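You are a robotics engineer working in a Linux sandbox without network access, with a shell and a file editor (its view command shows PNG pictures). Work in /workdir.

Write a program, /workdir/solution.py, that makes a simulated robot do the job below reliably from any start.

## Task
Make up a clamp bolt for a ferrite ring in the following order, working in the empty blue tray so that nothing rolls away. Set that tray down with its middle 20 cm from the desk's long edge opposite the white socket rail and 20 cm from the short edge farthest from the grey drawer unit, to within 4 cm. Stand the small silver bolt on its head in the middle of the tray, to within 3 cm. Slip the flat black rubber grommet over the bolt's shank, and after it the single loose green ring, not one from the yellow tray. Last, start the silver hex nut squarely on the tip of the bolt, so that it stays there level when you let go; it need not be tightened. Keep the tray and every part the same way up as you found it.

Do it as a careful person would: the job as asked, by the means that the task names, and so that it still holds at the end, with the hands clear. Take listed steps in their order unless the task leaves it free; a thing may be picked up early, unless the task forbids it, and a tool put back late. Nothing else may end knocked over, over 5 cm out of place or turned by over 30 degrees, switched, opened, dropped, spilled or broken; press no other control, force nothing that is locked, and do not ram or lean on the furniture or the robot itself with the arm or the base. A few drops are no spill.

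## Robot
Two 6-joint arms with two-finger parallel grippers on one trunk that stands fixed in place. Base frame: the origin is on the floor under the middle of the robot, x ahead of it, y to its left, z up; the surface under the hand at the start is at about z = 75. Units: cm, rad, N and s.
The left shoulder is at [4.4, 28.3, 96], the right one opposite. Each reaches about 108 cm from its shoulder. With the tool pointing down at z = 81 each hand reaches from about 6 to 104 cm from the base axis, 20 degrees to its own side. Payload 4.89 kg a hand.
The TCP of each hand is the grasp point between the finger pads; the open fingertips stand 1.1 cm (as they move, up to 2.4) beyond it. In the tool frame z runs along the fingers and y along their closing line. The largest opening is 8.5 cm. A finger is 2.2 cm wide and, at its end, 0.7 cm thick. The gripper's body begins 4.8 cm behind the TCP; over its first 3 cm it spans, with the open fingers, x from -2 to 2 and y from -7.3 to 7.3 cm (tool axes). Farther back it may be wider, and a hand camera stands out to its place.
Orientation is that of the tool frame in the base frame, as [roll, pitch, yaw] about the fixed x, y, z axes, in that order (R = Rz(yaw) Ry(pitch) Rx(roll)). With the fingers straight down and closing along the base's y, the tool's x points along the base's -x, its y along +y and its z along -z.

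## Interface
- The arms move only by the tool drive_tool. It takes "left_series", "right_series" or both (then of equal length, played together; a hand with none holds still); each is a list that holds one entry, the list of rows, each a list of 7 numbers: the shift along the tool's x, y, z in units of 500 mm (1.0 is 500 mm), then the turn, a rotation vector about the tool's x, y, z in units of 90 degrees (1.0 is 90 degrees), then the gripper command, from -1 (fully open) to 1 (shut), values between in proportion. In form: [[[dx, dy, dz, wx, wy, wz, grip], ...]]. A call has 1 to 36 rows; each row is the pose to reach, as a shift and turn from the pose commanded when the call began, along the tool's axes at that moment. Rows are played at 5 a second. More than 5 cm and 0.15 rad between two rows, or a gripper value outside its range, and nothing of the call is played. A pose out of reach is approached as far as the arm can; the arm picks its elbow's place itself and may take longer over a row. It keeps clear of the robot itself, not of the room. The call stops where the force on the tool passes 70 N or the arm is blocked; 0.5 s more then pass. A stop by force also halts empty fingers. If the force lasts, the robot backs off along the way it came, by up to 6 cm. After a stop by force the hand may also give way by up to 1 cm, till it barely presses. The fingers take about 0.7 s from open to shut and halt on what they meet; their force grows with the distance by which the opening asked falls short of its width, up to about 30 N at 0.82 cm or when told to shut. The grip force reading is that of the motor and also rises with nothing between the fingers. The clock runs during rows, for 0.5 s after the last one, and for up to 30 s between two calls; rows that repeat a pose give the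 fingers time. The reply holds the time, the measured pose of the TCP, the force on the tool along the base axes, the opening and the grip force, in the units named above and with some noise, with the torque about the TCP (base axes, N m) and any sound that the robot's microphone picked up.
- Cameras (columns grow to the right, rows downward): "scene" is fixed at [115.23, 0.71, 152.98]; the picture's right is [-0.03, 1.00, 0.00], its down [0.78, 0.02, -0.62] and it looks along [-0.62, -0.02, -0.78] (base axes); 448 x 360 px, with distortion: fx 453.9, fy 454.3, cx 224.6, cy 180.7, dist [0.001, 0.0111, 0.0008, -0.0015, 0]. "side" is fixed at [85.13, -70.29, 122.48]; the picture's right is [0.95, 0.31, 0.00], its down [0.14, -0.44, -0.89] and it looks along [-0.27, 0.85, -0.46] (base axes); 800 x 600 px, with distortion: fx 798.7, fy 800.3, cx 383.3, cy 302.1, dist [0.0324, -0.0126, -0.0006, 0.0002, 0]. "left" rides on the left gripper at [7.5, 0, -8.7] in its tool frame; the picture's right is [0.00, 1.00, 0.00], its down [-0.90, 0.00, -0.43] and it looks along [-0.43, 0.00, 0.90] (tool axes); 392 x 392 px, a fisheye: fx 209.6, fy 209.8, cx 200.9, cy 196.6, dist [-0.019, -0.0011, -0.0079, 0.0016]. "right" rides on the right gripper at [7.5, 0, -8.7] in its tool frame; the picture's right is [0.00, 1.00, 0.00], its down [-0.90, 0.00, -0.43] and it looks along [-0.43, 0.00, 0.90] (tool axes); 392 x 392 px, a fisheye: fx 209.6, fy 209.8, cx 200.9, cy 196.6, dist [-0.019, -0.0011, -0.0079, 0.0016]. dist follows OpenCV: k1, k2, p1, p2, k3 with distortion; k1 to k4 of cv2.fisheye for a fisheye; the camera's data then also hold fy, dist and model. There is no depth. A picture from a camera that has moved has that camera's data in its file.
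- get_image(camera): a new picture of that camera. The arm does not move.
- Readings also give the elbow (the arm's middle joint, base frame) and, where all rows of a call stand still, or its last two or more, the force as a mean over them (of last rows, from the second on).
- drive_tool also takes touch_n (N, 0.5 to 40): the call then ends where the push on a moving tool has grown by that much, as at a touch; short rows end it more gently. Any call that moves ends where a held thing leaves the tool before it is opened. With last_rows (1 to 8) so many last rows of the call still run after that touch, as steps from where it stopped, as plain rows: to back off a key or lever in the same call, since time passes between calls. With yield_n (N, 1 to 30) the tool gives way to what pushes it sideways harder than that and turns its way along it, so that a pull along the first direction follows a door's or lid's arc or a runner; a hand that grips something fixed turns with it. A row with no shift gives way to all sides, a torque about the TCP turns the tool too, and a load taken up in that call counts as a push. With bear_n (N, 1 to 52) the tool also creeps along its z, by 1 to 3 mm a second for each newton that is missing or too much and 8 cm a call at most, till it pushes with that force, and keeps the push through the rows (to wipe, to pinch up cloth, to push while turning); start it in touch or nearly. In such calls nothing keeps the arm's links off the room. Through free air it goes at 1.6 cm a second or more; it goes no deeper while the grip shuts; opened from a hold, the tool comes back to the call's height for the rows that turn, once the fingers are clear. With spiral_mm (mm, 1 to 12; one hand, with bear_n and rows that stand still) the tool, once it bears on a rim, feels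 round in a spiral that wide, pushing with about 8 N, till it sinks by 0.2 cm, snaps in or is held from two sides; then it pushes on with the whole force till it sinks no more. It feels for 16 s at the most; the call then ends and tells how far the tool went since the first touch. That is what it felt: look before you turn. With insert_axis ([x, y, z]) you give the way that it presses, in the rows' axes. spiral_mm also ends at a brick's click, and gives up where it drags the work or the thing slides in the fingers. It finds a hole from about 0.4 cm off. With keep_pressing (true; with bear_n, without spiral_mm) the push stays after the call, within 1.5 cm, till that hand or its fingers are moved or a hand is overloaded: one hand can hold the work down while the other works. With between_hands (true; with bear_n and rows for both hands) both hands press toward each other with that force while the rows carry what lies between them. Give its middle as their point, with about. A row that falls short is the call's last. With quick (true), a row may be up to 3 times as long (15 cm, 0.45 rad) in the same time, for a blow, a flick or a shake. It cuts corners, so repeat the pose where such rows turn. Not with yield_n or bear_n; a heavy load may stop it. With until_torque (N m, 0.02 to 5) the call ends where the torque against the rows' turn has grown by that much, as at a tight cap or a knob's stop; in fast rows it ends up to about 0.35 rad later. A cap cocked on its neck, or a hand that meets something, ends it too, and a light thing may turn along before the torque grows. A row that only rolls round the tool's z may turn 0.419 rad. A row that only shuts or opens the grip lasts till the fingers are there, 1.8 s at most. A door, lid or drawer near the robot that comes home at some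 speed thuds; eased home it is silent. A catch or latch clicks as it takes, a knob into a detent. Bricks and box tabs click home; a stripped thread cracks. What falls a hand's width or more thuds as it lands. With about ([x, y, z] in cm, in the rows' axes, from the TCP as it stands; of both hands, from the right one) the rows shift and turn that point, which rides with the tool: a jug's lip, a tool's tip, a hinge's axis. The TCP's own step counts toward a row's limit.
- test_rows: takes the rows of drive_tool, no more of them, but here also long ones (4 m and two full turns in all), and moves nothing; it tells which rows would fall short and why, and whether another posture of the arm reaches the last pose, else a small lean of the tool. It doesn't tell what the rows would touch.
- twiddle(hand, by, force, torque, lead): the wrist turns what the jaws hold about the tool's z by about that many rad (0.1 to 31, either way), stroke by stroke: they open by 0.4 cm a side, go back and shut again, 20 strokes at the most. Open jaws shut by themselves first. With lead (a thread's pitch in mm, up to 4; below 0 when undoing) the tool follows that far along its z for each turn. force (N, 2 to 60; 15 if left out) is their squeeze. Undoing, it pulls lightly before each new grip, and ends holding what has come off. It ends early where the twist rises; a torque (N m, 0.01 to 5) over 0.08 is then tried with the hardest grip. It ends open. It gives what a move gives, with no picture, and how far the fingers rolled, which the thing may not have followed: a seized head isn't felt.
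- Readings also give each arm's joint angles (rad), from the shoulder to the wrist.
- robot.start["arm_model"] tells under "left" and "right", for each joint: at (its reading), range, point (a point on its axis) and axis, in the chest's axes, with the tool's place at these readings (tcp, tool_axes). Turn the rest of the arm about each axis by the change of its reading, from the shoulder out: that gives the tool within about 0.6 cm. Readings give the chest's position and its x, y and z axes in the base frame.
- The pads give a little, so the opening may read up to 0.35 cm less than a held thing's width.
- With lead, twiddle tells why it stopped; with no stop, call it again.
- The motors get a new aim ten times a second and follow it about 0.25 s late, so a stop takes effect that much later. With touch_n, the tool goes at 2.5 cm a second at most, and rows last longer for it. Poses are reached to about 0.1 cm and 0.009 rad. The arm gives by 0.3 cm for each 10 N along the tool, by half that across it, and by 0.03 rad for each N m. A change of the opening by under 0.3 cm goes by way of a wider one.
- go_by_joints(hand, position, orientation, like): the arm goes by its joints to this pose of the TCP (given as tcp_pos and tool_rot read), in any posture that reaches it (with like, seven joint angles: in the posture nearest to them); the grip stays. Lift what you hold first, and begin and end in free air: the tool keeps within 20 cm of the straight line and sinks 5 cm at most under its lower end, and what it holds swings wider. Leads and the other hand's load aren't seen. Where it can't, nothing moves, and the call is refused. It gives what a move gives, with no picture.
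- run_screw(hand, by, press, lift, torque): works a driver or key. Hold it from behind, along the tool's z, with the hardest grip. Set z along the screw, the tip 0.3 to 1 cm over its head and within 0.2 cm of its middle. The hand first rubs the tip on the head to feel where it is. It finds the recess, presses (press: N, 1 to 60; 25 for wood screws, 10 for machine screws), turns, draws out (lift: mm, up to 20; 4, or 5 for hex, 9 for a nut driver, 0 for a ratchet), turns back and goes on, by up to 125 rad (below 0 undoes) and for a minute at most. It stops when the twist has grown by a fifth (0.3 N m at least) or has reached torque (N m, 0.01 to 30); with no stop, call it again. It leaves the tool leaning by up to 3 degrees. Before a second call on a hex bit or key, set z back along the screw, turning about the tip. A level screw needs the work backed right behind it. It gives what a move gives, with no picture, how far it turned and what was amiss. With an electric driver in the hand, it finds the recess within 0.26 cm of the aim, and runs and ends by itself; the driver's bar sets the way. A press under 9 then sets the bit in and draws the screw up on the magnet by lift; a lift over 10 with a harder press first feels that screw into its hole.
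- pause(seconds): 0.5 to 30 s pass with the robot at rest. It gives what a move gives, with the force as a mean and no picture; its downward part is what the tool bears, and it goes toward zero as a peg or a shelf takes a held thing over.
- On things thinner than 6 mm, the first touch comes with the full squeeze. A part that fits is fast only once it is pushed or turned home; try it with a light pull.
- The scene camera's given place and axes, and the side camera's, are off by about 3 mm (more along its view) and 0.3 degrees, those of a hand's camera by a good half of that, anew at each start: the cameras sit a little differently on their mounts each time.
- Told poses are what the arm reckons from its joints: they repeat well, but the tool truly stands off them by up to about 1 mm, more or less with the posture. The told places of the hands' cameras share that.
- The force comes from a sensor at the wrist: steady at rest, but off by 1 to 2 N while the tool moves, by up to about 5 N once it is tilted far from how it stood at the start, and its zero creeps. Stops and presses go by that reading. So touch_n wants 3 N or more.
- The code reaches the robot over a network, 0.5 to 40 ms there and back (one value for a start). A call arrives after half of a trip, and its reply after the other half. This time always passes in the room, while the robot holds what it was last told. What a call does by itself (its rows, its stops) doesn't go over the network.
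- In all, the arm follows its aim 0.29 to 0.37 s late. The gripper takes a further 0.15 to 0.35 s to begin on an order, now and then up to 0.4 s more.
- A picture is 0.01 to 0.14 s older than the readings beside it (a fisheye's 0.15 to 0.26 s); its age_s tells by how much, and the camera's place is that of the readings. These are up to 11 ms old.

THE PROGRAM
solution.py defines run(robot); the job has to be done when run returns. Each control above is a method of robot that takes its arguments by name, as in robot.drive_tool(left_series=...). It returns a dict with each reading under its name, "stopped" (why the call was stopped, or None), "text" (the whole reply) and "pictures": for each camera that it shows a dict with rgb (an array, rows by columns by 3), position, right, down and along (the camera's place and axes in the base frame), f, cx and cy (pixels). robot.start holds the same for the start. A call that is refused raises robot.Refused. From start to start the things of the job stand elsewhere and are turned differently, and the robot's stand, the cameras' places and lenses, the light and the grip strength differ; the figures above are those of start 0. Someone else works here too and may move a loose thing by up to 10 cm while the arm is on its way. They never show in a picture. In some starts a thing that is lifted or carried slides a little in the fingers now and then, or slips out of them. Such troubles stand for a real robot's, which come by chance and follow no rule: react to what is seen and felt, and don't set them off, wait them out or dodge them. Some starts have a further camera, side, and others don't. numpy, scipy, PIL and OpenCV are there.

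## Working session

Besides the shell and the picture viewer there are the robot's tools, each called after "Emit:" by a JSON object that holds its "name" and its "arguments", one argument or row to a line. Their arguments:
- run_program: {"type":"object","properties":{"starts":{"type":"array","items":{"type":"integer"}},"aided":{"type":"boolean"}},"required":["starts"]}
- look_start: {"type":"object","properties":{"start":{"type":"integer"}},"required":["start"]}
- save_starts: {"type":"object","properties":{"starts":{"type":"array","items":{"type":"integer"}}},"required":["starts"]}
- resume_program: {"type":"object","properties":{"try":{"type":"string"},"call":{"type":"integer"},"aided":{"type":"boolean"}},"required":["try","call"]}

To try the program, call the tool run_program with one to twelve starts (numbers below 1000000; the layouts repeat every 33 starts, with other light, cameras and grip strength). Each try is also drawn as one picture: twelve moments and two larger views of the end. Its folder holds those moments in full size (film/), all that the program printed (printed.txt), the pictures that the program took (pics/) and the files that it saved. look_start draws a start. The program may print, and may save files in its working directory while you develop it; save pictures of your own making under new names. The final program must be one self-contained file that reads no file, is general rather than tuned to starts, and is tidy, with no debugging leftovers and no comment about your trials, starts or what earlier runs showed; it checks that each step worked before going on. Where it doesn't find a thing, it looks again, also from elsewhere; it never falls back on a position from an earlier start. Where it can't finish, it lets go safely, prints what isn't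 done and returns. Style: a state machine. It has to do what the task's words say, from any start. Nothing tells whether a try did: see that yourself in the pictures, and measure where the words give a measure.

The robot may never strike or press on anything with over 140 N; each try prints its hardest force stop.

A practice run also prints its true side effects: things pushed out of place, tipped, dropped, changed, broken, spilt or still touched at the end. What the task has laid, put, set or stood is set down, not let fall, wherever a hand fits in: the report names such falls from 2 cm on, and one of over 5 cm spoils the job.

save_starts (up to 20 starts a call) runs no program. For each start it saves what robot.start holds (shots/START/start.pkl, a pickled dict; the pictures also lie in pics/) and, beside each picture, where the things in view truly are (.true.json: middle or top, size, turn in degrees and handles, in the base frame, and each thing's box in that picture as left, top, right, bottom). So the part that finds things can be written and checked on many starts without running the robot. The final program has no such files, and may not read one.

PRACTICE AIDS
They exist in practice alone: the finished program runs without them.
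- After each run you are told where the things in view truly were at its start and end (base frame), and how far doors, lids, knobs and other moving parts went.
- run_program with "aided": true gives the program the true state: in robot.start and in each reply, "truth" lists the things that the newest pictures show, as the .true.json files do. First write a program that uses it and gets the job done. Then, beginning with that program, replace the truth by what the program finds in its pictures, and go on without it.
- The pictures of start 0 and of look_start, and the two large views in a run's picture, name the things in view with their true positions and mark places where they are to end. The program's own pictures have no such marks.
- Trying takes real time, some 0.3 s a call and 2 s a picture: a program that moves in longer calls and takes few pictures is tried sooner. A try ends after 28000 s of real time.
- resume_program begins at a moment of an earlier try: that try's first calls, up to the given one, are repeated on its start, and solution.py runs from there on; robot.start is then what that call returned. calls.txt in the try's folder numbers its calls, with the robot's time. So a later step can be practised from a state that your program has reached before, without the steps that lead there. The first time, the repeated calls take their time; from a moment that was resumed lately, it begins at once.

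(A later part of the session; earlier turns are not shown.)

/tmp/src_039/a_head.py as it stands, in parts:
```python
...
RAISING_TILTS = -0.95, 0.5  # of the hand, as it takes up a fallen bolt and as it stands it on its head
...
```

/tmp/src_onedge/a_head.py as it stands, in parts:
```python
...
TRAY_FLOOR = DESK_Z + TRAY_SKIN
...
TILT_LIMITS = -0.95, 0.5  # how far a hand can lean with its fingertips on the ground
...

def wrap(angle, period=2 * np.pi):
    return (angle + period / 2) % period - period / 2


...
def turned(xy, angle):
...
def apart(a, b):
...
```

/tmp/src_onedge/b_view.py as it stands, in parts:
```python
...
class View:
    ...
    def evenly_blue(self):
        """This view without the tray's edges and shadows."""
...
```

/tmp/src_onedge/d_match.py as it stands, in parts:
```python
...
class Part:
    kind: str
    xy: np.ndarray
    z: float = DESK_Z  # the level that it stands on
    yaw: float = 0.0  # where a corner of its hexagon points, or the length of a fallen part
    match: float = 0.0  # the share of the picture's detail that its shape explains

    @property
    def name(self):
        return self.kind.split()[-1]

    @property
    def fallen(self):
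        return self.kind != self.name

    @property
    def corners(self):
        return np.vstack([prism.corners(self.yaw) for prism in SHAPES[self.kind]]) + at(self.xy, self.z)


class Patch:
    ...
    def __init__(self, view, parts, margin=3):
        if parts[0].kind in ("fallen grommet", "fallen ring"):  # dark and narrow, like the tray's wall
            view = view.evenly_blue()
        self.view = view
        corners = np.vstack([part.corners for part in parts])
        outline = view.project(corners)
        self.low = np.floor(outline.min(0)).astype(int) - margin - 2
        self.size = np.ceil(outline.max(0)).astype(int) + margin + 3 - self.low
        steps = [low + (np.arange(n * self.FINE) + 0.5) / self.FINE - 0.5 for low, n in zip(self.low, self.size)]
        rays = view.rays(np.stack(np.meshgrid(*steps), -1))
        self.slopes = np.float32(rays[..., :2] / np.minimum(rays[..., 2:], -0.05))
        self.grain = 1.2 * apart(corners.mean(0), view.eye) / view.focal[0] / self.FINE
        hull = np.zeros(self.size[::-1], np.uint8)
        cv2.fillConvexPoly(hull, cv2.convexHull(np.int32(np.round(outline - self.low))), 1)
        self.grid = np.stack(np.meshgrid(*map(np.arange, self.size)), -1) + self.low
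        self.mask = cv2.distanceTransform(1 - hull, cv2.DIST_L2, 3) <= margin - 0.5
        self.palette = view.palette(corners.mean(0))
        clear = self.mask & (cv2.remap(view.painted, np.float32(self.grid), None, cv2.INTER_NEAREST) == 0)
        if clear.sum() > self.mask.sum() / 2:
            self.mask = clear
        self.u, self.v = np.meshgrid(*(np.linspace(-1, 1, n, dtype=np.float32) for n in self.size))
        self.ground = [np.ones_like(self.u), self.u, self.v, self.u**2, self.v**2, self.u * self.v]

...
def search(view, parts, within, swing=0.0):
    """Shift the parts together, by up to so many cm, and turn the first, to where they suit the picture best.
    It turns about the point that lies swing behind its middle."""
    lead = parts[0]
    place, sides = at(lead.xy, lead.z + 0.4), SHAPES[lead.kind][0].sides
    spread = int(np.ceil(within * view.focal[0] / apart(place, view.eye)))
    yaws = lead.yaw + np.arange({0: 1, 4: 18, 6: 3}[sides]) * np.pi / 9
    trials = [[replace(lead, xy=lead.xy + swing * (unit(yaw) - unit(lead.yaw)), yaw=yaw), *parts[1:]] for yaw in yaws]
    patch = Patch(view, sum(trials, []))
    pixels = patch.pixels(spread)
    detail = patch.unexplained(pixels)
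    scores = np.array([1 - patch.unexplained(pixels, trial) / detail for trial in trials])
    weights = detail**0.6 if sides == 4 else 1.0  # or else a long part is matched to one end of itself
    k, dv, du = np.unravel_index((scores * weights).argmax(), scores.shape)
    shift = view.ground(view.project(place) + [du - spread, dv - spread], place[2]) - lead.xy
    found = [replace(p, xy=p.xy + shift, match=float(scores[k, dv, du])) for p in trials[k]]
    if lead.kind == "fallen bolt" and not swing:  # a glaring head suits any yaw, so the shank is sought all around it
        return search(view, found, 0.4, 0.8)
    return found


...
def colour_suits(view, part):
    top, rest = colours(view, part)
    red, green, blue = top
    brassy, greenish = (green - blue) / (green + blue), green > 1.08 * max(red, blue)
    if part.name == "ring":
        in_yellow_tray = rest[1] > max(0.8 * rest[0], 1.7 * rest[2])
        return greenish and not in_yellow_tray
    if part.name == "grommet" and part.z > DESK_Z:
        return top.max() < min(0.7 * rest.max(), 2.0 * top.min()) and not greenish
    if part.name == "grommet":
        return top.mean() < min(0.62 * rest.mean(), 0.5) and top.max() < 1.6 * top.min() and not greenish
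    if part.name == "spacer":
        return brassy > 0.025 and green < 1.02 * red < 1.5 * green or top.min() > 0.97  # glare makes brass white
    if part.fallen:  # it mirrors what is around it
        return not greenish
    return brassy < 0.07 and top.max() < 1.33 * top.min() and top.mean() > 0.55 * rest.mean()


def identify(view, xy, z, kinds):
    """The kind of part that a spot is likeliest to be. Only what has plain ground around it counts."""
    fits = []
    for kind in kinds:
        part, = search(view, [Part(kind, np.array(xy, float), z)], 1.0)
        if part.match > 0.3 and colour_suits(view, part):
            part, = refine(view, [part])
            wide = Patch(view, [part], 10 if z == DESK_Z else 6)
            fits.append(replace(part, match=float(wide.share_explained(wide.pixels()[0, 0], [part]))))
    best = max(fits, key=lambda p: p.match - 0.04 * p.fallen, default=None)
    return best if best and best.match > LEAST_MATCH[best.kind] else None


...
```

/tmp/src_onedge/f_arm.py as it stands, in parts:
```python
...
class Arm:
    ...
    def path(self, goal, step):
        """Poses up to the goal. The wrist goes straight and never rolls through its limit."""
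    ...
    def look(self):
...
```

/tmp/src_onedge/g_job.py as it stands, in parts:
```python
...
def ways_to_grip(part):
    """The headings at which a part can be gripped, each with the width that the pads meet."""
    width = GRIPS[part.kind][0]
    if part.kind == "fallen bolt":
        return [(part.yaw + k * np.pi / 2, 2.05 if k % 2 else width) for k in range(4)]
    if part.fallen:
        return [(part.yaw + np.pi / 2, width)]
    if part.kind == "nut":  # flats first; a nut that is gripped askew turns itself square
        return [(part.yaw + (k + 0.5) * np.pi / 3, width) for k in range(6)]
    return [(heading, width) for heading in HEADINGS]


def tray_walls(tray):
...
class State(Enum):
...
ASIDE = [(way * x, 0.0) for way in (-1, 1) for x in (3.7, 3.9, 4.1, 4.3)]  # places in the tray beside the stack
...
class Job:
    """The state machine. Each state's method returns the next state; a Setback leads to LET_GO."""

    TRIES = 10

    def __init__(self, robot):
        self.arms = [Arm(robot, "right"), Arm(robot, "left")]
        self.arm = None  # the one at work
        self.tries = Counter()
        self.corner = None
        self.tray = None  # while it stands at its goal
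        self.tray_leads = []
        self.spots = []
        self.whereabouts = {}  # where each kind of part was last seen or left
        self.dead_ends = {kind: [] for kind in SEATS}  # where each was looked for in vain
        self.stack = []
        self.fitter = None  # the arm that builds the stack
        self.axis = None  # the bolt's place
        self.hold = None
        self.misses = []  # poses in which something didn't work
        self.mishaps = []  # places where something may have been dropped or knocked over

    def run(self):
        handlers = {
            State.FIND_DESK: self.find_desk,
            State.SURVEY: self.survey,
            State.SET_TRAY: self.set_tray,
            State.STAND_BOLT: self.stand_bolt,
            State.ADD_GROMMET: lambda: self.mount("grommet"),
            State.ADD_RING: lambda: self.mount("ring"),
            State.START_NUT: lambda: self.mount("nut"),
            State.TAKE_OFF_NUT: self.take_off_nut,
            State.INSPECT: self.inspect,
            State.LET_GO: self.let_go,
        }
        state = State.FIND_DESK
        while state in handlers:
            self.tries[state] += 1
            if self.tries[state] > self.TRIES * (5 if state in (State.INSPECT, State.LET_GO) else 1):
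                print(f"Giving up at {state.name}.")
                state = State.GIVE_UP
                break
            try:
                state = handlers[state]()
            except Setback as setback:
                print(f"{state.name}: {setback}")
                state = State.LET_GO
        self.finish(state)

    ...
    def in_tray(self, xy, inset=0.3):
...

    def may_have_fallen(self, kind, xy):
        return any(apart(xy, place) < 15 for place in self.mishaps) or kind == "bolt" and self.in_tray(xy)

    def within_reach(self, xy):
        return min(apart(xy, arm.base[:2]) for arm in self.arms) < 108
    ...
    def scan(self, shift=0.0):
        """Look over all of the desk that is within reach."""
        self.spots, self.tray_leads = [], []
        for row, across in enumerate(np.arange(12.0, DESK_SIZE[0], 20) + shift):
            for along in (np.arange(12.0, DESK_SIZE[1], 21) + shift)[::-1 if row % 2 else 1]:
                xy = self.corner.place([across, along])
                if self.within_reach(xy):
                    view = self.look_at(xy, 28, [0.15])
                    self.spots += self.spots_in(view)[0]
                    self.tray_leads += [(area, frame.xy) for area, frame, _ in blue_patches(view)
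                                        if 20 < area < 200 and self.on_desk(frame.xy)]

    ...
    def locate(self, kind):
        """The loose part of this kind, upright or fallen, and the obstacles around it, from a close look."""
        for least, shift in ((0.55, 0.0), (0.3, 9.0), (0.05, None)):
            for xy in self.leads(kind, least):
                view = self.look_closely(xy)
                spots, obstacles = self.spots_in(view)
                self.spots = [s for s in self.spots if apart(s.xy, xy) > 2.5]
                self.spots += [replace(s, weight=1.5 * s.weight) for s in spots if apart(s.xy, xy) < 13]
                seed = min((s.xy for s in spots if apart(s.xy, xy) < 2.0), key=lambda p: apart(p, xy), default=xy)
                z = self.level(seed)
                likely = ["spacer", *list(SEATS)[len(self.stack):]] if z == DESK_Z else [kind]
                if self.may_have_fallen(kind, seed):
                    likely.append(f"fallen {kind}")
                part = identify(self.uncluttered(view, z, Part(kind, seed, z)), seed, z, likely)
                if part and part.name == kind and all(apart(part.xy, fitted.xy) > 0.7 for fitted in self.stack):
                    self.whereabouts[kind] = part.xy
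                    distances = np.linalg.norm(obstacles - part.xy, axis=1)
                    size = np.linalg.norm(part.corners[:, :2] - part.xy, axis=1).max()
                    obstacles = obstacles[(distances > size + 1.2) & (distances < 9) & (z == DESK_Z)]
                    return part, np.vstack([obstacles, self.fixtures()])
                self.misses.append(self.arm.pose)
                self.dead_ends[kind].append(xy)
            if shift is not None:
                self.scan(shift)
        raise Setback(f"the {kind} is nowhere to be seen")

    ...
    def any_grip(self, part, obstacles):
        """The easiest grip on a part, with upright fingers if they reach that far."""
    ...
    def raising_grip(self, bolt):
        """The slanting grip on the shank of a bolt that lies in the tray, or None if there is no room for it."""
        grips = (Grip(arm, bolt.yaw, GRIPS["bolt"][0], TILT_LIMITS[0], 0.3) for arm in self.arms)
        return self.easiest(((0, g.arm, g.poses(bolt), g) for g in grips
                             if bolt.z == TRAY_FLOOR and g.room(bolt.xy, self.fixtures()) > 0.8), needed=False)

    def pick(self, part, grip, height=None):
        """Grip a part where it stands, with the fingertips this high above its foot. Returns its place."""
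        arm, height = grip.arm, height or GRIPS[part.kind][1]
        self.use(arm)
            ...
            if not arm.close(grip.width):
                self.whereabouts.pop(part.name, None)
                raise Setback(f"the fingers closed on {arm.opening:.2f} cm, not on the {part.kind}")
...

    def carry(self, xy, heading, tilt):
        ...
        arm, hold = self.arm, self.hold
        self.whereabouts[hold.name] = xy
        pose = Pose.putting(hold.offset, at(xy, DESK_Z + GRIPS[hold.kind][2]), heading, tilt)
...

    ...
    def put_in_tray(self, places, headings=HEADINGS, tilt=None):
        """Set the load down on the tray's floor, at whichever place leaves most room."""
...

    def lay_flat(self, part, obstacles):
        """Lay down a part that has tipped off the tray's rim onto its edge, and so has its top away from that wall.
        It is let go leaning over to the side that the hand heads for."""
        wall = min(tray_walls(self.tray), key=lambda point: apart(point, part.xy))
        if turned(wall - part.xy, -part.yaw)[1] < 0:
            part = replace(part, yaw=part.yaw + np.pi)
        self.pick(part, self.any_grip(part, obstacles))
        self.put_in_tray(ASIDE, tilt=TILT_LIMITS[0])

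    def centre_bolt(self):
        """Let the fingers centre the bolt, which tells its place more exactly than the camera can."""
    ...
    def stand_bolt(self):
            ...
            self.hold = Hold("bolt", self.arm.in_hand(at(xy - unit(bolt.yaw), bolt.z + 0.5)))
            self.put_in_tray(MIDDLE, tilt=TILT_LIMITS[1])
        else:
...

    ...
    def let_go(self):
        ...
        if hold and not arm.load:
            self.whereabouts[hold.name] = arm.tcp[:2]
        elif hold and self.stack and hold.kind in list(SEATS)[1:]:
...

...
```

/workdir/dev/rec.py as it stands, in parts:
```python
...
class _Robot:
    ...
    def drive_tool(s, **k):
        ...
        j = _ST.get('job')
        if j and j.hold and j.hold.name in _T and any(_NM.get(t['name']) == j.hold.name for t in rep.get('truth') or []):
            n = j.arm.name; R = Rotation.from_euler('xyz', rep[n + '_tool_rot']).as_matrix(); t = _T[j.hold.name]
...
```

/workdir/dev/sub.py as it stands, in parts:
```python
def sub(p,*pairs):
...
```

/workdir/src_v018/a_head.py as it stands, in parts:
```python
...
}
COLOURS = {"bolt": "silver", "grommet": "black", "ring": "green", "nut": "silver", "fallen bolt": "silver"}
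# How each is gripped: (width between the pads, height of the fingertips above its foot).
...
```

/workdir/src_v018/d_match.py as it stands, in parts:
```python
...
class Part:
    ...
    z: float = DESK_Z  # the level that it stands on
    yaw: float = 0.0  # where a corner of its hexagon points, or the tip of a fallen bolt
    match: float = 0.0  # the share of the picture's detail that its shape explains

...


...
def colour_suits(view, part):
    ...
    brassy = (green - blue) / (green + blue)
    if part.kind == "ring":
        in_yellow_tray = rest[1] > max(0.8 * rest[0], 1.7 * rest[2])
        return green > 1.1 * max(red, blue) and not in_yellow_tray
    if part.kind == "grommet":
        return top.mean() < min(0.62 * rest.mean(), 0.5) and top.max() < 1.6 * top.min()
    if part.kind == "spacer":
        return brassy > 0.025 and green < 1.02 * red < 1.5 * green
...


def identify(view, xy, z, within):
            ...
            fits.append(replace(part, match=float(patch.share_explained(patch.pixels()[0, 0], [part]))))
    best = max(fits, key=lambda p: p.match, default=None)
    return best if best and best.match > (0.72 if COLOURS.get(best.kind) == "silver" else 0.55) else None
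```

View /workdir/runs/043_start9/film.png

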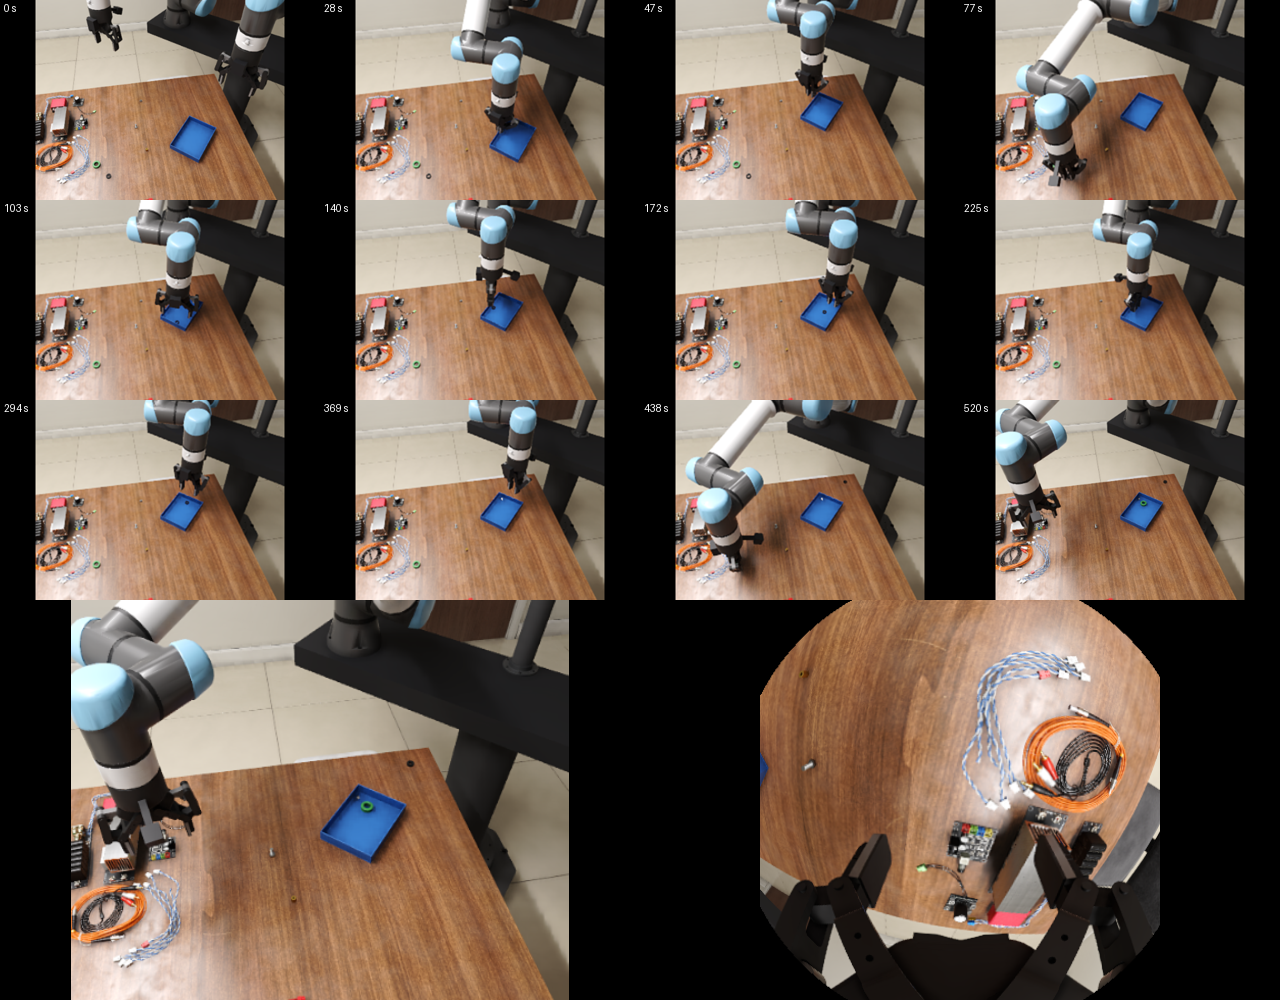

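```bash
cd /workdir; cp /tmp/src_039/{a_head,b_view,c_spots,e_big}.py src/; python - <<'EOF'
import sys; sys.path.insert(0,'dev')
from sub import sub
sub('a_head.py',(', "fallen bolt": "silver"}','}'))
sub('d_match.py',('''or the length of a fallen part''','''or the tip of a fallen bolt'''),
('''    @property
    def name(self):
        return self.kind.split()[-1]

    @property
    def fallen(self):
        return self.kind != self.name
''','''    @property
    def fallen(self):
        return self.kind == "fallen bolt"
'''),
('''        if parts[0].kind in ("fallen grommet", "fallen ring"):  # dark and narrow, like the tray's wall
            view = view.evenly_blue()
''',''),
('if lead.kind == "fallen bolt" and not swing:','if lead.fallen and not swing:'),
('weights = detail**0.6 if sides == 4 else 1.0','weights = detail**0.6 if lead.fallen else 1.0'),
('part.name == "ring"','part.kind == "ring"'),('if part.name == "grommet" and','if part.kind == "grommet" and'),('if part.name == "grommet":','if part.kind == "grommet":'),('part.name == "spacer"','part.kind == "spacer"'),
('key=lambda p: p.match - 0.04 * p.fallen, default','key=lambda p: p.match, default'))
sub('a_head.py',('''def wrap(angle''','''def name_of(kind):
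    return kind.split()[-1]


def wrap(angle'''))
sub('g_job.py',('''    if part.kind == "fallen bolt":
        return [(part.yaw + k * np.pi / 2, 2.05 if k % 2 else width) for k in range(4)]
    if part.fallen:
        return [(part.yaw + np.pi / 2, width)]
''','''    if part.fallen:
        return [(part.yaw + k * np.pi / 2, 2.05 if k % 2 else width) for k in range(4)]
'''),
('''
    @property
    def name(self):
        return self.kind.split()[-1]
''',''),
('''    def may_have_fallen(self, kind, xy):
        return any(apart(xy, place) < 15 for place in self.mishaps) or kind == "bolt" and self.in_tray(xy)

''',''),
('''                if self.may_have_fallen(kind, seed):
                    likely.append(f"fallen {kind}")
''','''                if kind == "bolt" and (z == TRAY_FLOOR or any(apart(seed, place) < 15 for place in self.mishaps)):
                    likely.append("fallen bolt")
'''),
('if part and part.name == kind and all(apart(part.xy, fitted.xy) > 0.7 for fitted in self.stack):','if part and name_of(part.kind) == kind and all(apart(part.xy, p.xy) > 0.7 for p in self.stack):'),
('"""The loose part of this kind, upright or fallen, and the obstacles around it, from a close look."""','"""The loose part of this kind and the obstacles around it, from a close look."""'),
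('self.whereabouts.pop(part.name, None)','self.whereabouts.pop(name_of(part.kind), None)'),
('self.whereabouts[hold.name] = xy','self.whereabouts[name_of(hold.kind)] = xy'),
('self.whereabouts[hold.name] = arm.tcp[:2]','self.whereabouts[name_of(hold.kind)] = arm.tcp[:2]'),
('TILT_LIMITS[0], 0.3)','RAISING_TILTS[0], 0.3)'),('tilt=TILT_LIMITS[1]','tilt=RAISING_TILTS[1]'),
('''    def lay_flat(self, part, obstacles):
        """Lay down a part that has tipped off the tray's rim onto its edge, and so has its top away from that wall.
        It is let go leaning over to the side that the hand heads for."""
        wall = min(tray_walls(self.tray), key=lambda point: apart(point, part.xy))
        if turned(wall - part.xy, -part.yaw)[1] < 0:
            part = replace(part, yaw=part.yaw + np.pi)
        self.pick(part, self.any_grip(part, obstacles))
        self.put_in_tray(ASIDE, tilt=TILT_LIMITS[0])

''',''),
('''        if part.fallen:
            self.lay_flat(part, obstacles)
            return State.INSPECT
''',''),
('''    TRIES = 10
''','''    TRIES = 20  # of each state
    SCANS = 15  # of the whole desk
'''),
('''        self.tries = Counter()
''','''        self.tries = Counter()
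        self.scans = 0
'''),
('''            if self.tries[state] > self.TRIES * (5 if state in (State.INSPECT, State.LET_GO) else 1):
''','''            tries = self.TRIES * (5 if state in (State.INSPECT, State.LET_GO) else 1)
            if self.tries[state] > tries or self.scans > self.SCANS:
'''),
('''        self.spots, self.tray_leads = [], []
        for row''','''        self.spots, self.tray_leads = [], []
        self.scans += 1
        for row'''))
EOF
sed -i "s/j.hold.name/name_of(j.hold.kind)/g" dev/rec.py; ./build.sh dev; python -m pyflakes src/a_head.py 2>/dev/null | head -0; cat src/*.py > /tmp/all.py; python -m pyflakes /tmp/all.py; grep -n "\.name\b" src/*.py | head -20; awk 'length>120' src/*.py; cat dev/fallen3.py | head -30
```

```text
1504 solution.py
src/f_arm.py:38:        self.robot, self.name = robot, name
src/f_arm.py:54:        self.tcp = np.array(reply[f"{self.name}_tcp_pos"], float)
src/f_arm.py:55:        self.axes = Rotation.from_euler("xyz", reply[f"{self.name}_tool_rot"]).as_matrix()
src/f_arm.py:56:        self.opening = reply[f"{self.name}_width"]
src/f_arm.py:118:            reply = self.robot.drive_tool(**{f"{self.name}_series": [rows]}, **options)
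src/f_arm.py:134:                raise Setback(f"the {self.name} arm did not get there: {stopped or 'out of reach'}")
src/f_arm.py:187:        picture = self.robot.get_image(camera=self.name)["pictures"][self.name]
src/g_job.py:135:                print(f"Giving up at {state.name}.")
src/g_job.py:141:                print(f"{state.name}: {setback}")
import sys,glob,time; sys.path.insert(0,'/workdir/dev')
from mock import *
def cases():
    for f in sorted(glob.glob('/workdir/runs/040*/fallen.pkl')):
        D=pickle.load(open(f,'rb')); n=int(f.split('start')[1].split('/')[0]); j=S.Job(R(n)); j.corner=S.Frame(np.array([-50.,-7.]),-np.pi/4); j.on_desk=lambda xy:np.ones(xy.shape[:-1],bool)
        for e in D:
            fs=[S.Part(**d['fit']) for d in D if d['n']==e['n']]
            y=max(fs,key=lambda f:sum(g.match*(abs(S.wrap(f.yaw-g.yaw))<.3) for g in fs)).yaw; y+=np.median([S.wrap(g.yaw-y) for g in fs])
            j.tray=S.Frame(*e['tray']); yield n,e,j,view(e),np.array(e['T']['bolt']['centre'][:2]),y,e['z']
if __name__=='__main__':
    rng=np.random.default_rng(0); bad=[]; errs=[]; t=time.time()
    for m,(n,e,j,v,c,y,z) in enumerate(cases()):
        noise=rng.normal(size=2); dy=rng.normal()*.15
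        if m%2!=int(sys.argv[1]): continue
        if e['k']<5:
            xy=c+.6*noise; spots,_=j.spots_in(v)
            seed=min((s.xy for s in spots if S.apart(s.xy,xy)<2.0),key=lambda p:S.apart(p,xy),default=xy)
            p=S.identify(j.uncluttered(v,z,S.Part('bolt',seed,z)),seed,z,{'bolt','fallen bolt'}|({'spacer',*S.SEATS} if z==75 else set()))
        else:
            seed=c+.25*noise
            class A: look=staticmethod(lambda:v)
            j.arm=A
            try: p=j.measure(S.Part('fallen bolt',seed,z,y+dy))
            except S.Setback: p=None
        ok=p and p.kind=='fallen bolt' and S.apart(p.xy,c)<.5 and abs(S.wrap(p.yaw-y))<.3
        if ok: errs.append((e['k']<5,z,S.apart(p.xy,c),abs(S.wrap(p.yaw-y)),p.match))
        else: print(n,e['n'],e['k'],z,'seed',round(S.apart(seed,c),2),p and (p.kind,round(S.apart(p.xy,c),2),round(float(S.wrap(p.yaw-y)),2),round(p.match,2)))
    E=np.array(errs)
    for k in (1,0):
        for z in (75,75.2):
python3.13: No module named pyflakes
```

Emit:
{"name": "run_program", "arguments": {
  "starts": [667,450,665,540,541,542,543,544],
  "aided": true
}}

```text
start 667: the program ran to its end; ended at 1288 s after 477 calls; force stops 0; side effects: none; picture: runs/044_start667/film.png
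truly, at the start (base frame, cm): blue board tray middle [70.5, 14.9, 76.1], turned -159.0 degrees; M6 bolt middle [94.7, 5.9, 76.0], turned 149.0 degrees; blue board tray top [70.5, 14.9, 75.2], turned -159.0 degrees; rubber grommet middle [97.0, -10.4, 75.2], turned 1.0 degrees; green ferrite ring middle [75.9, 1.1, 75.5], turned 23.0 degrees; M6 nut middle [71.0, -20.4, 75.2], turned 38.0 degrees; green plug middle [83.6, -35.4, 75.3], turned -98.0 degrees; gate transformer board middle [83.8, -44.4, 76.4], turned 40.0 degrees; transformer wire middle [85.6, -39.5, 75.3]; transformer wire middle [85.9, -39.4, 75.3]; blue plug middle [83.3, -48.8, 76.0], turned -131.0 degrees; driver dust cap middle [88.3, -37.3, 75.8], turned -43.0 degrees; brass spacer middle [82.1, -11.2, 75.5], turned -135.0 degrees; driver board middle [90.9, -35.0, 76.0], turned 47.0 degrees; pulse rate knob middle [86.5, -49.9, 76.2], turned to 0.0 degrees (shut 0.0, open 270.0); pulse width knob middle [87.6, -51.0, 76.2], turned to 0.0 degrees (shut 0.0, open 270.0)
truly, at the end (base frame, cm): blue board tray middle [63.6, -7.1, 76.1], turned 158.0 degrees; desk top top [120.2, 21.2, 75.0], turned -135.0 degrees; M6 bolt middle [63.6, -6.8, 76.2], turned -14.0 degrees; blue board tray top [63.6, -7.1, 75.2], turned 158.0 degrees; rubber grommet middle [63.6, -6.8, 75.9], turned 107.0 degrees; green ferrite ring middle [63.6, -6.8, 76.6], turned 33.0 degrees; M6 nut middle [63.6, -6.8, 77.5], turned 60.0 degrees; blue plug middle [83.3, -48.8, 76.0], turned -131.0 degrees
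truly, parts that move: pulse rate knob turns from 0 (shut) to 270 (open) degrees: 0 at the start, 0 to 0 on the way, 0 at the end; pulse width knob turns from 0 (shut) to 270 (open) degrees: 0 at the start, 0 to 0 on the way, 0 at the end; bench supply voltage knob turns from 0 (shut) to 270 (open) degrees: 0 at the start, 0 to 0 on the way, 0 at the end; bench supply current limit knob turns from 0 (shut) to 270 (open) degrees: 135 at the start, 135 to 135 on the way, 135 at the end; bench supply power button slides from 0 (shut) to 2 (open) mm: -0 at the start, -0 to -0 on the way, -0 at the end; kit tester function knob turns from 0 (shut) to 270 (open) degrees: 0 at the start, 0 to 0 on the way, 0 at the end; yellow-ringed fibre plug's bayonet sleeve turns from 90 (shut) to 0 (open) degrees: 0 at the start, 0 to 0 on the way, 0 at the end
[43] SET_TRAY: the load slipped out of the fingers
[81] STAND_BOLT: the load slipped out of the fingers
[96] STAND_BOLT: the fingers closed on 1.53 cm, not on the fallen bolt
[113] STAND_BOLT: the load slipped out of the fingers
[160] STAND_BOLT: the load slipped out of the fingers
[178] STAND_BOLT: the fingers closed on 0.56 cm, not on the fallen bolt
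[195] STAND_BOLT: the fingers closed on 0.69 cm, not on the fallen bolt
[263] ADD_GROMMET: the load slipped out of the fingers
[338] ADD_GROMMET: the grommet did not come down onto its seat
b(63.6,-6.8,76.2) g(63.6,-6.8,75.9) n(63.6,-6.8,77.5) r(63.6,-6.8,76.6) t(63.6,-7.1,76.1) calls 477 pics 100 cpu 63

start 450: the program ran to its end; ended at 620 s after 237 calls; force stops 0; side effects: none; picture: runs/044_start450/film.png
truly, at the start (base frame, cm): blue board tray middle [102.4, 32.5, 76.1], turned 8.0 degrees; desk top top [127.3, 21.2, 75.0], turned -135.0 degrees; M6 bolt middle [91.1, 21.8, 76.0], turned 119.0 degrees; blue board tray top [102.4, 32.5, 75.2], turned 8.0 degrees; rubber grommet middle [95.7, -4.2, 75.2], turned -172.0 degrees; green ferrite ring middle [88.2, -13.0, 75.5], turned 22.0 degrees; M6 nut middle [78.3, -28.8, 75.2], turned 145.0 degrees; green plug middle [90.6, -35.4, 75.3], turned -98.0 degrees
truly, at the end (base frame, cm): blue board tray middle [70.9, -7.2, 76.1], turned -22.0 degrees; desk top top [127.3, 21.2, 75.0], turned -135.0 degrees; M6 bolt middle [71.0, -7.3, 76.2], turned 93.0 degrees; blue board tray top [70.9, -7.2, 75.2], turned -22.0 degrees; rubber grommet middle [71.0, -7.2, 75.9], turned 117.0 degrees; green ferrite ring middle [71.1, -7.2, 76.6], turned 22.0 degrees; M6 nut middle [71.0, -7.2, 77.5], turned -169.0 degrees
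truly, parts that move: bench supply voltage knob turns from 0 (shut) to 270 (open) degrees: 0 at the start, 0 to 0 on the way, 0 at the end; bench supply current limit knob turns from 0 (shut) to 270 (open) degrees: 135 at the start, 135 to 135 on the way, 135 at the end; bench supply power button slides from 0 (shut) to 2 (open) mm: -0 at the start, -0 to -0 on the way, -0 at the end; pulse rate knob turns from 0 (shut) to 270 (open) degrees: 0 at the start, 0 to 0 on the way, 0 at the end; pulse width knob turns from 0 (shut) to 270 (open) degrees: 0 at the start, 0 to 0 on the way, 0 at the end
b(71.0,-7.3,76.2) g(71.0,-7.2,75.9) n(71.0,-7.2,77.5) r(71.1,-7.2,76.6) t(70.9,-7.2,76.1) calls 237 pics 43 cpu 27

start 665: the program ran to its end; ended at 774 s after 311 calls; force stops 0; side effects: none; picture: runs/044_start665/film.png
truly, at the start (base frame, cm): blue board tray middle [60.2, 8.6, 76.1], turned 125.0 degrees; desk top top [120.2, 21.2, 75.0], turned -135.0 degrees; M6 bolt middle [76.6, -20.9, 76.0], turned -93.0 degrees; blue board tray top [60.2, 8.6, 75.2], turned 125.0 degrees; rubber grommet middle [92.8, 24.9, 75.2], turned 77.0 degrees; green ferrite ring middle [89.0, -0.9, 75.5], turned 124.0 degrees; M6 nut middle [69.7, -33.4, 75.2], turned -73.0 degrees; green plug middle [83.6, -35.4, 75.3], turned -98.0 degrees; transformer wire middle [85.6, -39.5, 75.3]; transformer wire middle [85.9, -39.5, 75.3]; gate transformer board middle [83.8, -44.4, 76.4], turned 40.0 degrees; brass spacer middle [87.0, -6.3, 75.5], turned -135.0 degrees; driver board middle [90.8, -35.0, 76.0], turned 47.0 degrees; blue plug middle [83.3, -48.8, 76.0], turned -131.0 degrees; supply lead plug middle [98.0, 3.1, 75.3], turned -135.0 degrees
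truly, at the end (base frame, cm): blue board tray middle [63.3, -6.9, 76.1], turned 145.0 degrees; desk top top [120.2, 21.2, 75.0], turned -135.0 degrees; M6 bolt middle [63.1, -6.8, 76.2], turned -73.0 degrees; blue board tray top [63.3, -6.9, 75.2], turned 145.0 degrees; rubber grommet middle [63.1, -6.9, 75.9], turned 54.0 degrees; green ferrite ring middle [63.2, -6.8, 76.6], turned 75.0 degrees; M6 nut middle [63.1, -6.9, 77.5], turned -100.0 degrees
truly, parts that move: bench supply current limit knob turns from 0 (shut) to 270 (open) degrees: 135 at the start, 135 to 135 on the way, 135 at the end; bench supply power button slides from 0 (shut) to 2 (open) mm: -0 at the start, -0 to -0 on the way, -0 at the end; kit tester function knob turns from 0 (shut) to 270 (open) degrees: 0 at the start, 0 to 0 on the way, 0 at the end; bench supply voltage knob turns from 0 (shut) to 270 (open) degrees: 0 at the start, 0 to 0 on the way, 0 at the end; pulse rate knob turns from 0 (shut) to 270 (open) degrees: 0 at the start, 0 to 0 on the way, 0 at the end; yellow-ringed fibre plug's bayonet sleeve turns from 90 (shut) to 0 (open) degrees: 0 at the start, 0 to 0 on the way, 0 at the end
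[89] ADD_GROMMET: the load slipped out of the fingers
b(63.1,-6.8,76.2) g(63.1,-6.9,75.9) n(63.1,-6.9,77.5) r(63.2,-6.8,76.6) t(63.3,-6.9,76.1) calls 311 pics 72 cpu 44

start 540: the program ran to its end; ended at 812 s after 320 calls; force stops 0; side effects: none; picture: runs/044_start540/film.png
truly, at the start (base frame, cm): blue board tray middle [70.9, 21.4, 76.1], turned 161.0 degrees; desk top top [113.1, 21.2, 75.0], turned -135.0 degrees; M6 bolt middle [81.0, 9.1, 76.0], turned -59.0 degrees; blue board tray top [70.9, 21.4, 75.2], turned 161.0 degrees; rubber grommet middle [89.7, -11.5, 75.2], turned -88.0 degrees; green ferrite ring middle [75.3, 8.1, 75.5], turned 139.0 degrees; M6 nut middle [75.6, -20.4, 75.2], turned 137.0 degrees; brass spacer middle [81.3, -4.9, 75.5], turned -135.0 degrees; transformer wire middle [78.5, -39.5, 75.3]; transformer wire middle [78.8, -39.5, 75.3]; driver board middle [83.8, -35.0, 76.0], turned 47.0 degrees; supply lead plug middle [90.9, 3.1, 75.3], turned -135.0 degrees; gate transformer board middle [76.8, -44.4, 76.4], turned 40.0 degrees; 4A gate lead plug middle [88.0, -31.8, 75.3], turned -155.0 degrees
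truly, at the end (base frame, cm): blue board tray middle [56.8, -7.8, 76.1], turned 141.0 degrees; desk top top [113.1, 21.2, 75.0], turned -135.0 degrees; M6 bolt middle [56.5, -7.5, 76.2], turned -80.0 degrees; blue board tray top [56.8, -7.8, 75.2], turned 141.0 degrees; rubber grommet middle [56.4, -7.5, 75.9], turned -85.0 degrees; green ferrite ring middle [56.6, -7.5, 76.6], turned 109.0 degrees; M6 nut middle [56.4, -7.5, 77.5], turned 130.0 degrees; blue plug middle [76.2, -48.8, 76.0], turned -131.0 degrees; gate transformer board middle [76.8, -44.4, 76.4], turned 40.0 degrees; transformer wire middle [78.5, -39.5, 75.3]; transformer wire middle [78.8, -39.5, 75.3]; red pulse box middle [82.5, -49.2, 76.1], turned 45.0 degrees; feedback sense lead middle [82.7, -53.0, 75.5]; overcurrent sense lead middle [82.8, -52.6, 75.5]
truly, parts that move: bench supply voltage knob turns from 0 (shut) to 270 (open) degrees: 0 at the start, 0 to 0 on the way, 0 at the end; bench supply current limit knob turns from 0 (shut) to 270 (open) degrees: 135 at the start, 135 to 135 on the way, 135 at the end; kit tester function knob turns from 0 (shut) to 270 (open) degrees: 0 at the start, 0 to 0 on the way, 0 at the end; bench supply power button slides from 0 (shut) to 2 (open) mm: -0 at the start, -0 to -0 on the way, -0 at the end; yellow-ringed fibre plug's bayonet sleeve turns from 90 (shut) to 0 (open) degrees: 0 at the start, 0 to 0 on the way, 0 at the end; pulse rate knob turns from 0 (shut) to 270 (open) degrees: 0 at the start, 0 to 0 on the way, 0 at the end
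[41] SET_TRAY: the tray is no longer where it was
[131] ADD_GROMMET: the grommet did not come down onto its seat
b(56.5,-7.5,76.2) g(56.4,-7.5,75.9) n(56.4,-7.5,77.5) r(56.6,-7.5,76.6) t(56.8,-7.8,76.1) calls 320 pics 67 cpu 41

start 541: the program ran to its end; ended at 773 s after 287 calls; force stops 0; side effects: none; picture: runs/044_start541/film.png
truly, at the start (base frame, cm): blue board tray middle [71.1, 13.4, 76.1], turned -9.0 degrees; desk top top [120.2, 21.2, 75.0], turned -135.0 degrees; M6 bolt middle [84.4, -0.8, 76.0], turned 49.0 degrees; blue board tray top [71.1, 13.4, 75.2], turned -9.0 degrees; rubber grommet middle [99.6, 21.9, 75.2], turned 176.0 degrees; green ferrite ring middle [83.4, 7.3, 75.5], turned -100.0 degrees; M6 nut middle [84.1, -12.2, 75.2], turned -92.0 degrees
truly, at the end (base frame, cm): blue board tray middle [63.6, -7.2, 76.1], turned 1.0 degrees; desk top top [120.2, 21.2, 75.0], turned -135.0 degrees; M6 bolt middle [63.6, -7.2, 76.2], turned 38.0 degrees; blue board tray top [63.6, -7.2, 75.2], turned 1.0 degrees; rubber grommet middle [63.6, -7.2, 75.9], turned 132.0 degrees; green ferrite ring middle [63.6, -7.2, 76.6], turned 50.0 degrees; M6 nut middle [63.7, -7.2, 77.5], turned -160.0 degrees
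truly, parts that move: bench supply voltage knob turns from 0 (shut) to 270 (open) degrees: 0 at the start, 0 to 0 on the way, 0 at the end; bench supply current limit knob turns from 0 (shut) to 270 (open) degrees: 135 at the start, 135 to 135 on the way, 135 at the end; bench supply power button slides from 0 (shut) to 2 (open) mm: -0 at the start, -0 to -0 on the way, -0 at the end; kit tester function knob turns from 0 (shut) to 270 (open) degrees: 0 at the start, 0 to 0 on the way, 0 at the end; yellow-ringed fibre plug's bayonet sleeve turns from 90 (shut) to 0 (open) degrees: 0 at the start, 0 to 0 on the way, 0 at the end
b(63.6,-7.2,76.2) g(63.6,-7.2,75.9) n(63.7,-7.2,77.5) r(63.6,-7.2,76.6) t(63.6,-7.2,76.1) calls 287 pics 57 cpu 34

start 542: the program ran to its end; ended at 673 s after 251 calls; force stops 0; side effects: none; picture: runs/044_start542/film.png
truly, at the start (base frame, cm): blue board tray middle [99.8, 11.3, 76.1], turned -125.0 degrees; desk top top [123.7, 17.7, 75.0], turned -135.0 degrees; M6 bolt middle [92.8, -18.9, 76.0], turned 101.0 degrees; blue board tray top [99.8, 11.3, 75.2], turned -125.0 degrees; rubber grommet middle [83.4, -2.2, 75.2], turned -103.0 degrees; green ferrite ring middle [88.4, -25.3, 75.5], turned -102.0 degrees; M6 nut middle [79.0, -19.1, 75.2], turned -63.0 degrees; green plug middle [87.1, -38.9, 75.3], turned -98.0 degrees; gate transformer board middle [87.4, -47.9, 76.4], turned 40.0 degrees; transformer wire middle [89.2, -43.1, 75.3]; transformer wire middle [89.4, -43.0, 75.3]; blue plug middle [86.8, -52.3, 76.0], turned -131.0 degrees; driver dust cap middle [91.8, -40.8, 75.8], turned -43.0 degrees; pulse rate knob middle [90.0, -53.4, 76.2], turned to 0.0 degrees (shut 0.0, open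 270.0); driver board middle [94.4, -38.5, 76.0], turned 47.0 degrees; pulse width knob middle [91.1, -54.6, 76.2], turned to 0.0 degrees (shut 0.0, open 270.0)
truly, at the end (base frame, cm): blue board tray middle [67.9, -11.4, 76.1], turned -156.0 degrees; desk top top [123.7, 17.7, 75.0], turned -135.0 degrees; M6 bolt middle [67.4, -11.1, 76.2], turned 117.0 degrees; blue board tray top [67.9, -11.4, 75.2], turned -156.0 degrees; rubber grommet middle [67.5, -11.1, 75.9], turned -145.0 degrees; green ferrite ring middle [67.5, -11.0, 76.6], turned -134.0 degrees; M6 nut middle [67.5, -11.1, 77.5], turned 10.0 degrees
truly, parts that move: pulse rate knob turns from 0 (shut) to 270 (open) degrees: 0 at the start, 0 to 0 on the way, 0 at the end; pulse width knob turns from 0 (shut) to 270 (open) degrees: 0 at the start, 0 to 0 on the way, 0 at the end; bench supply voltage knob turns from 0 (shut) to 270 (open) degrees: 0 at the start, 0 to 0 on the way, 0 at the end; bench supply current limit knob turns from 0 (shut) to 270 (open) degrees: 135 at the start, 135 to 135 on the way, 135 at the end; bench supply power button slides from 0 (shut) to 2 (open) mm: -0 at the start, -0 to -0 on the way, -0 at the end; kit tester function knob turns from 0 (shut) to 270 (open) degrees: 0 at the start, 0 to 0 on the way, 0 at the end
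[150] ADD_RING: the load slipped out of the fingers
b(67.4,-11.1,76.2) g(67.5,-11.1,75.9) n(67.5,-11.1,77.5) r(67.5,-11.0,76.6) t(67.9,-11.4,76.1) calls 251 pics 45 cpu 28

start 543: the program ran to its end; ended at 599 s after 223 calls; force stops 0; side effects: none; picture: runs/044_start543/film.png
truly, at the start (base frame, cm): blue board tray middle [76.9, 15.8, 76.1], turned 44.0 degrees; desk top top [123.7, 17.7, 75.0], turned -135.0 degrees; M6 bolt middle [69.9, 0.0, 76.0], turned -66.0 degrees; blue board tray top [76.9, 15.8, 75.2], turned 44.0 degrees; rubber grommet middle [87.8, -2.8, 75.2], turned -127.0 degrees; green ferrite ring middle [65.2, -27.1, 75.5], turned -95.0 degrees; M6 nut middle [82.2, -28.8, 75.2], turned -1.0 degrees; green plug middle [87.1, -38.9, 75.3], turned -98.0 degrees; brass spacer middle [88.0, -12.4, 75.5], turned -135.0 degrees; gate transformer board middle [87.4, -47.9, 76.4], turned 40.0 degrees; transformer wire middle [89.2, -43.1, 75.3]
truly, at the end (base frame, cm): blue board tray middle [67.8, -11.2, 76.1], turned -6.0 degrees; desk top top [123.7, 17.7, 75.0], turned -135.0 degrees; M6 bolt middle [68.0, -11.1, 76.2], turned -76.0 degrees; blue board tray top [67.8, -11.2, 75.2], turned -6.0 degrees; rubber grommet middle [68.1, -11.2, 75.9], turned -55.0 degrees; green ferrite ring middle [68.0, -11.1, 76.6], turned -85.0 degrees; M6 nut middle [68.0, -11.1, 77.5], turned -40.0 degrees
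truly, parts that move: bench supply current limit knob turns from 0 (shut) to 270 (open) degrees: 135 at the start, 135 to 135 on the way, 135 at the end; bench supply voltage knob turns from 0 (shut) to 270 (open) degrees: 0 at the start, 0 to 0 on the way, 0 at the end; bench supply power button slides from 0 (shut) to 2 (open) mm: -0 at the start, -0 to -0 on the way, -0 at the end
b(68.0,-11.1,76.2) g(68.1,-11.2,75.9) n(68.0,-11.1,77.5) r(68.0,-11.1,76.6) t(67.8,-11.2,76.1) calls 223 pics 45 cpu 27

start 544: the program ran to its end; ended at 774 s after 296 calls; force stops 0; side effects: none; picture: runs/044_start544/film.png
truly, at the start (base frame, cm): blue board tray middle [73.0, 17.1, 76.1], turned -101.0 degrees; M6 bolt middle [89.4, 27.0, 76.0], turned -75.0 degrees; blue board tray top [73.0, 17.1, 75.2], turned -101.0 degrees; rubber grommet middle [91.9, 3.5, 75.2], turned -175.0 degrees; green ferrite ring middle [90.9, -13.3, 75.5], turned 172.0 degrees; M6 nut middle [80.5, -22.8, 75.2], turned -27.0 degrees; gate transformer board middle [87.4, -40.8, 76.4], turned 40.0 degrees; transformer wire middle [89.1, -36.0, 75.3]; transformer wire middle [89.4, -35.9, 75.3]; blue plug middle [86.8, -45.3, 76.0], turned -131.0 degrees
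truly, at the end (base frame, cm): blue board tray middle [66.4, -3.4, 76.1], turned 179.0 degrees; M6 bolt middle [66.2, -3.5, 76.2], turned -132.0 degrees; blue board tray top [66.4, -3.4, 75.2], turned 179.0 degrees; rubber grommet middle [66.2, -3.5, 75.9], turned 93.0 degrees; green ferrite ring middle [66.2, -3.5, 76.6], turned -179.0 degrees; M6 nut middle [66.2, -3.5, 77.5], turned 80.0 degrees
truly, parts that move: bench supply current limit knob turns from 0 (shut) to 270 (open) degrees: 135 at the start, 135 to 135 on the way, 135 at the end; bench supply voltage knob turns from 0 (shut) to 270 (open) degrees: 0 at the start, 0 to 0 on the way, 0 at the end; bench supply power button slides from 0 (shut) to 2 (open) mm: -0 at the start, -0 to -0 on the way, -0 at the end; kit tester function knob turns from 0 (shut) to 270 (open) degrees: 0 at the start, 0 to 0 on the way, 0 at the end
[56] STAND_BOLT: the load slipped out of the fingers
[101] ADD_GROMMET: the load slipped out of the fingers
[195] ADD_RING: the ring is no longer where it was
b(66.2,-3.5,76.2) g(66.2,-3.5,75.9,T180) n(66.2,-3.5,77.5) r(66.2,-3.5,76.6) t(66.4,-3.4,76.1) calls 296 pics 61 cpu 37
```

```bash
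cd /workdir; for s in 544 665 542 667; do echo == $s; grep -B3 -A3 "left the tool" runs/044_start$s/trace.txt | grep -v "STOP\|PRINT\|  #\|close\|lower" | cut -c1-190;  grep -o "stopped in row [0-9]*" runs/044_start$s/trace.txt; done; sed -n 95,104p runs/044_start544/calls.txt | cut -c1-250
```

```text
== 544
[55 140s] pick bolt left h0.00 t0.00 al0.0 turns1 -> [89.29 27.23] b(89.4,27.2,76.0) g(91.9,3.5,75.2) n(80.5,-22.8,75.2) r(90.9,-13.3,75.5) t(66.4,-3.5,76.1)
[58 147s] let_go () -> INSPECT b(89.4,27.2,76.0) g(91.9,3.5,75.2) n(80.5,-22.8,75.2) r(90.9,-13.3,75.5) t(66.4,-3.5,76.1)
[60 150s] inspect () -> STAND_BOLT b(89.4,27.2,76.0) g(91.9,3.5,75.2) n(80.5,-22.8,75.2) r(90.9,-13.3,75.5) t(66.4,-3.5,76.1)
--
[97 259s] pick grommet right h3.84 t-0.40 al0.0 turns1 -> [91.89  3.3 ] b(66.2,-3.4,76.2) g(91.9,3.4,75.3,T1) n(80.5,-22.8,75.2) r(90.9,-13.3,75.5) t(66.4,-3.5,76.1)
[101 277s] SLIDE grommet [ 1.86 -0.09  3.37] tilt 180 w 0.84
[103 282s] let_go () -> INSPECT b(66.2,-3.4,76.2) g(75.8,-3.2,75.2,T180) n(80.5,-22.8,75.2) r(90.9,-13.3,75.5) t(66.4,-3.4,76.1)
stopped in row 8
stopped in row 8
stopped in row 5
stopped in row 5
== 665
[87 201s] pick grommet left h0.00 t0.00 al0.0 turns1 -> [92.87 24.83] b(63.1,-6.8,76.2) g(92.8,24.8,75.3) n(69.7,-33.4,75.2) r(89.0,-0.9,75.5) t(63.3,-6.9,76.1)
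[89 208s] SLIDE grommet [-1.79  4.86  2.71] tilt 0 w 1.0
[91 212s] let_go () -> INSPECT b(63.1,-6.8,76.2) g(81.7,11.0,75.2) n(69.7,-33.4,75.2) r(89.0,-0.9,75.5) t(63.3,-6.9,76.1)
stopped in row 22
stopped in row 22
== 542
[149 415s] pick ring right h0.17 t0.00 al0.0 turns1 -> [ 88.36 -25.24] b(67.4,-11.2,76.2) g(67.4,-11.2,75.9) n(79.0,-19.1,75.2) r(88.4,-25.2,75.5) t(67.9,-11.4,76.1)
[152 422s] let_go () -> INSPECT b(67.4,-11.2,76.2) g(67.4,-11.2,75.9) n(79.0,-19.1,75.2) r(88.5,-25.3,75.5) t(67.9,-11.4,76.1)
stopped in row 7
stopped in row 7
== 667
[43 97s] SLIDE tray [-2.83  4.74  2.94] tilt 0 w 0.0
[45 102s] let_go () -> INSPECT b(94.7,5.9,76.0) g(97.0,-10.4,75.2) n(71.0,-20.4,75.2) r(75.9,1.1,75.5) t(69.7,12.5,76.1)
[49 107s] inspect () -> SET_TRAY b(94.7,5.9,76.0) g(97.0,-10.4,75.2) n(71.0,-20.4,75.2) r(75.9,1.1,75.5) t(69.7,12.5,76.1)
--
[80 195s] pick bolt left h2.44 t-0.30 al0.0 turns1 -> [94.9   5.77] b(94.7,5.9,76.0) g(97.0,-10.4,75.2) n(71.0,-20.4,75.2) r(75.9,1.1,75.5) t(63.6,-7.1,76.1)
[83 202s] let_go () -> INSPECT b(95.1,7.7,75.4,T97) g(97.0,-10.4,75.2) n(71.0,-20.4,75.2) r(75.9,1.1,75.5) t(63.6,-7.1,76.1)
[85 205s] inspect () -> STAND_BOLT b(95.1,7.7,75.4,T97) g(97.0,-10.4,75.2) n(71.0,-20.4,75.2) r(75.9,1.1,75.5) t(63.6,-7.1,76.1)
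--
[111 285s] pick fallen bolt left h6.14 t0.30 al0.0 turns1 -> [94.82  8.51] b(95.3,8.5,75.4,T95) g(97.0,-10.4,75.2) n(71.0,-20.4,75.2) r(75.9,1.1,75.5) t(63.6,-7.1,76.1)
[113 291s] SLIDE fallen bolt [-0.59  3.25  3.19] tilt 97 w 1.4
[115 295s] let_go () -> INSPECT b(88.7,3.8,75.4,T97) g(97.0,-10.4,75.2) n(71.0,-20.4,75.2) r(75.9,1.1,75.5) t(63.6,-7.1,76.1)
[117 298s] inspect () -> STAND_BOLT b(88.7,3.8,75.4,T97) g(97.0,-10.4,75.2) n(71.0,-20.4,75.2) r(75.9,1.1,75.5) t(63.6,-7.1,76.1)
--
[186 468s] locate ('bolt',) fallen bolt [87.04  2.61] m0.88
[197 502s] let_go () -> INSPECT b(86.8,2.5,75.4,T97) g(97.0,-10.4,75.2) n(71.0,-20.4,75.2) r(75.9,1.1,75.5) t(63.6,-7.1,76.1)
--
[259 690s] pick grommet right h3.67 t-0.30 al0.0 turns1 -> [ 97.04 -10.6 ] b(63.4,-6.9,76.2) g(97.1,-10.5,75.3,T1) n(71.0,-20.4,75.2) r(75.9,1.1,75.5) t(63.6,-7.1,76.1)
[261 700s] SLIDE grommet [-0.24  0.09 -0.03] tilt 1 w 1.6
[263 707s] SLIDE grommet [0.04 1.37 2.86] tilt 0 w 0.88
[265 712s] let_go () -> INSPECT b(63.4,-6.9,76.2) g(70.7,-11.6,75.2) n(71.0,-20.4,75.2) r(75.9,1.1,75.5) t(63.6,-7.1,76.1)
stopped in row 9
stopped in row 9
stopped in row 8
stopped in row 8
stopped in row 13
stopped in row 13
stopped in row 15
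stopped in row 15
stopped in row 5
stopped in row 5
95 252.0 s drive_tool
96 253.4 s drive_tool
97 259.3 s drive_tool
98 261.4 s drive_tool
99 269.2 s drive_tool
100 275.9 s drive_tool
101 277.3 s drive_tool
102 279.8 s drive_tool
103 281.8 s drive_tool
104 284.1 s drive_tool
```

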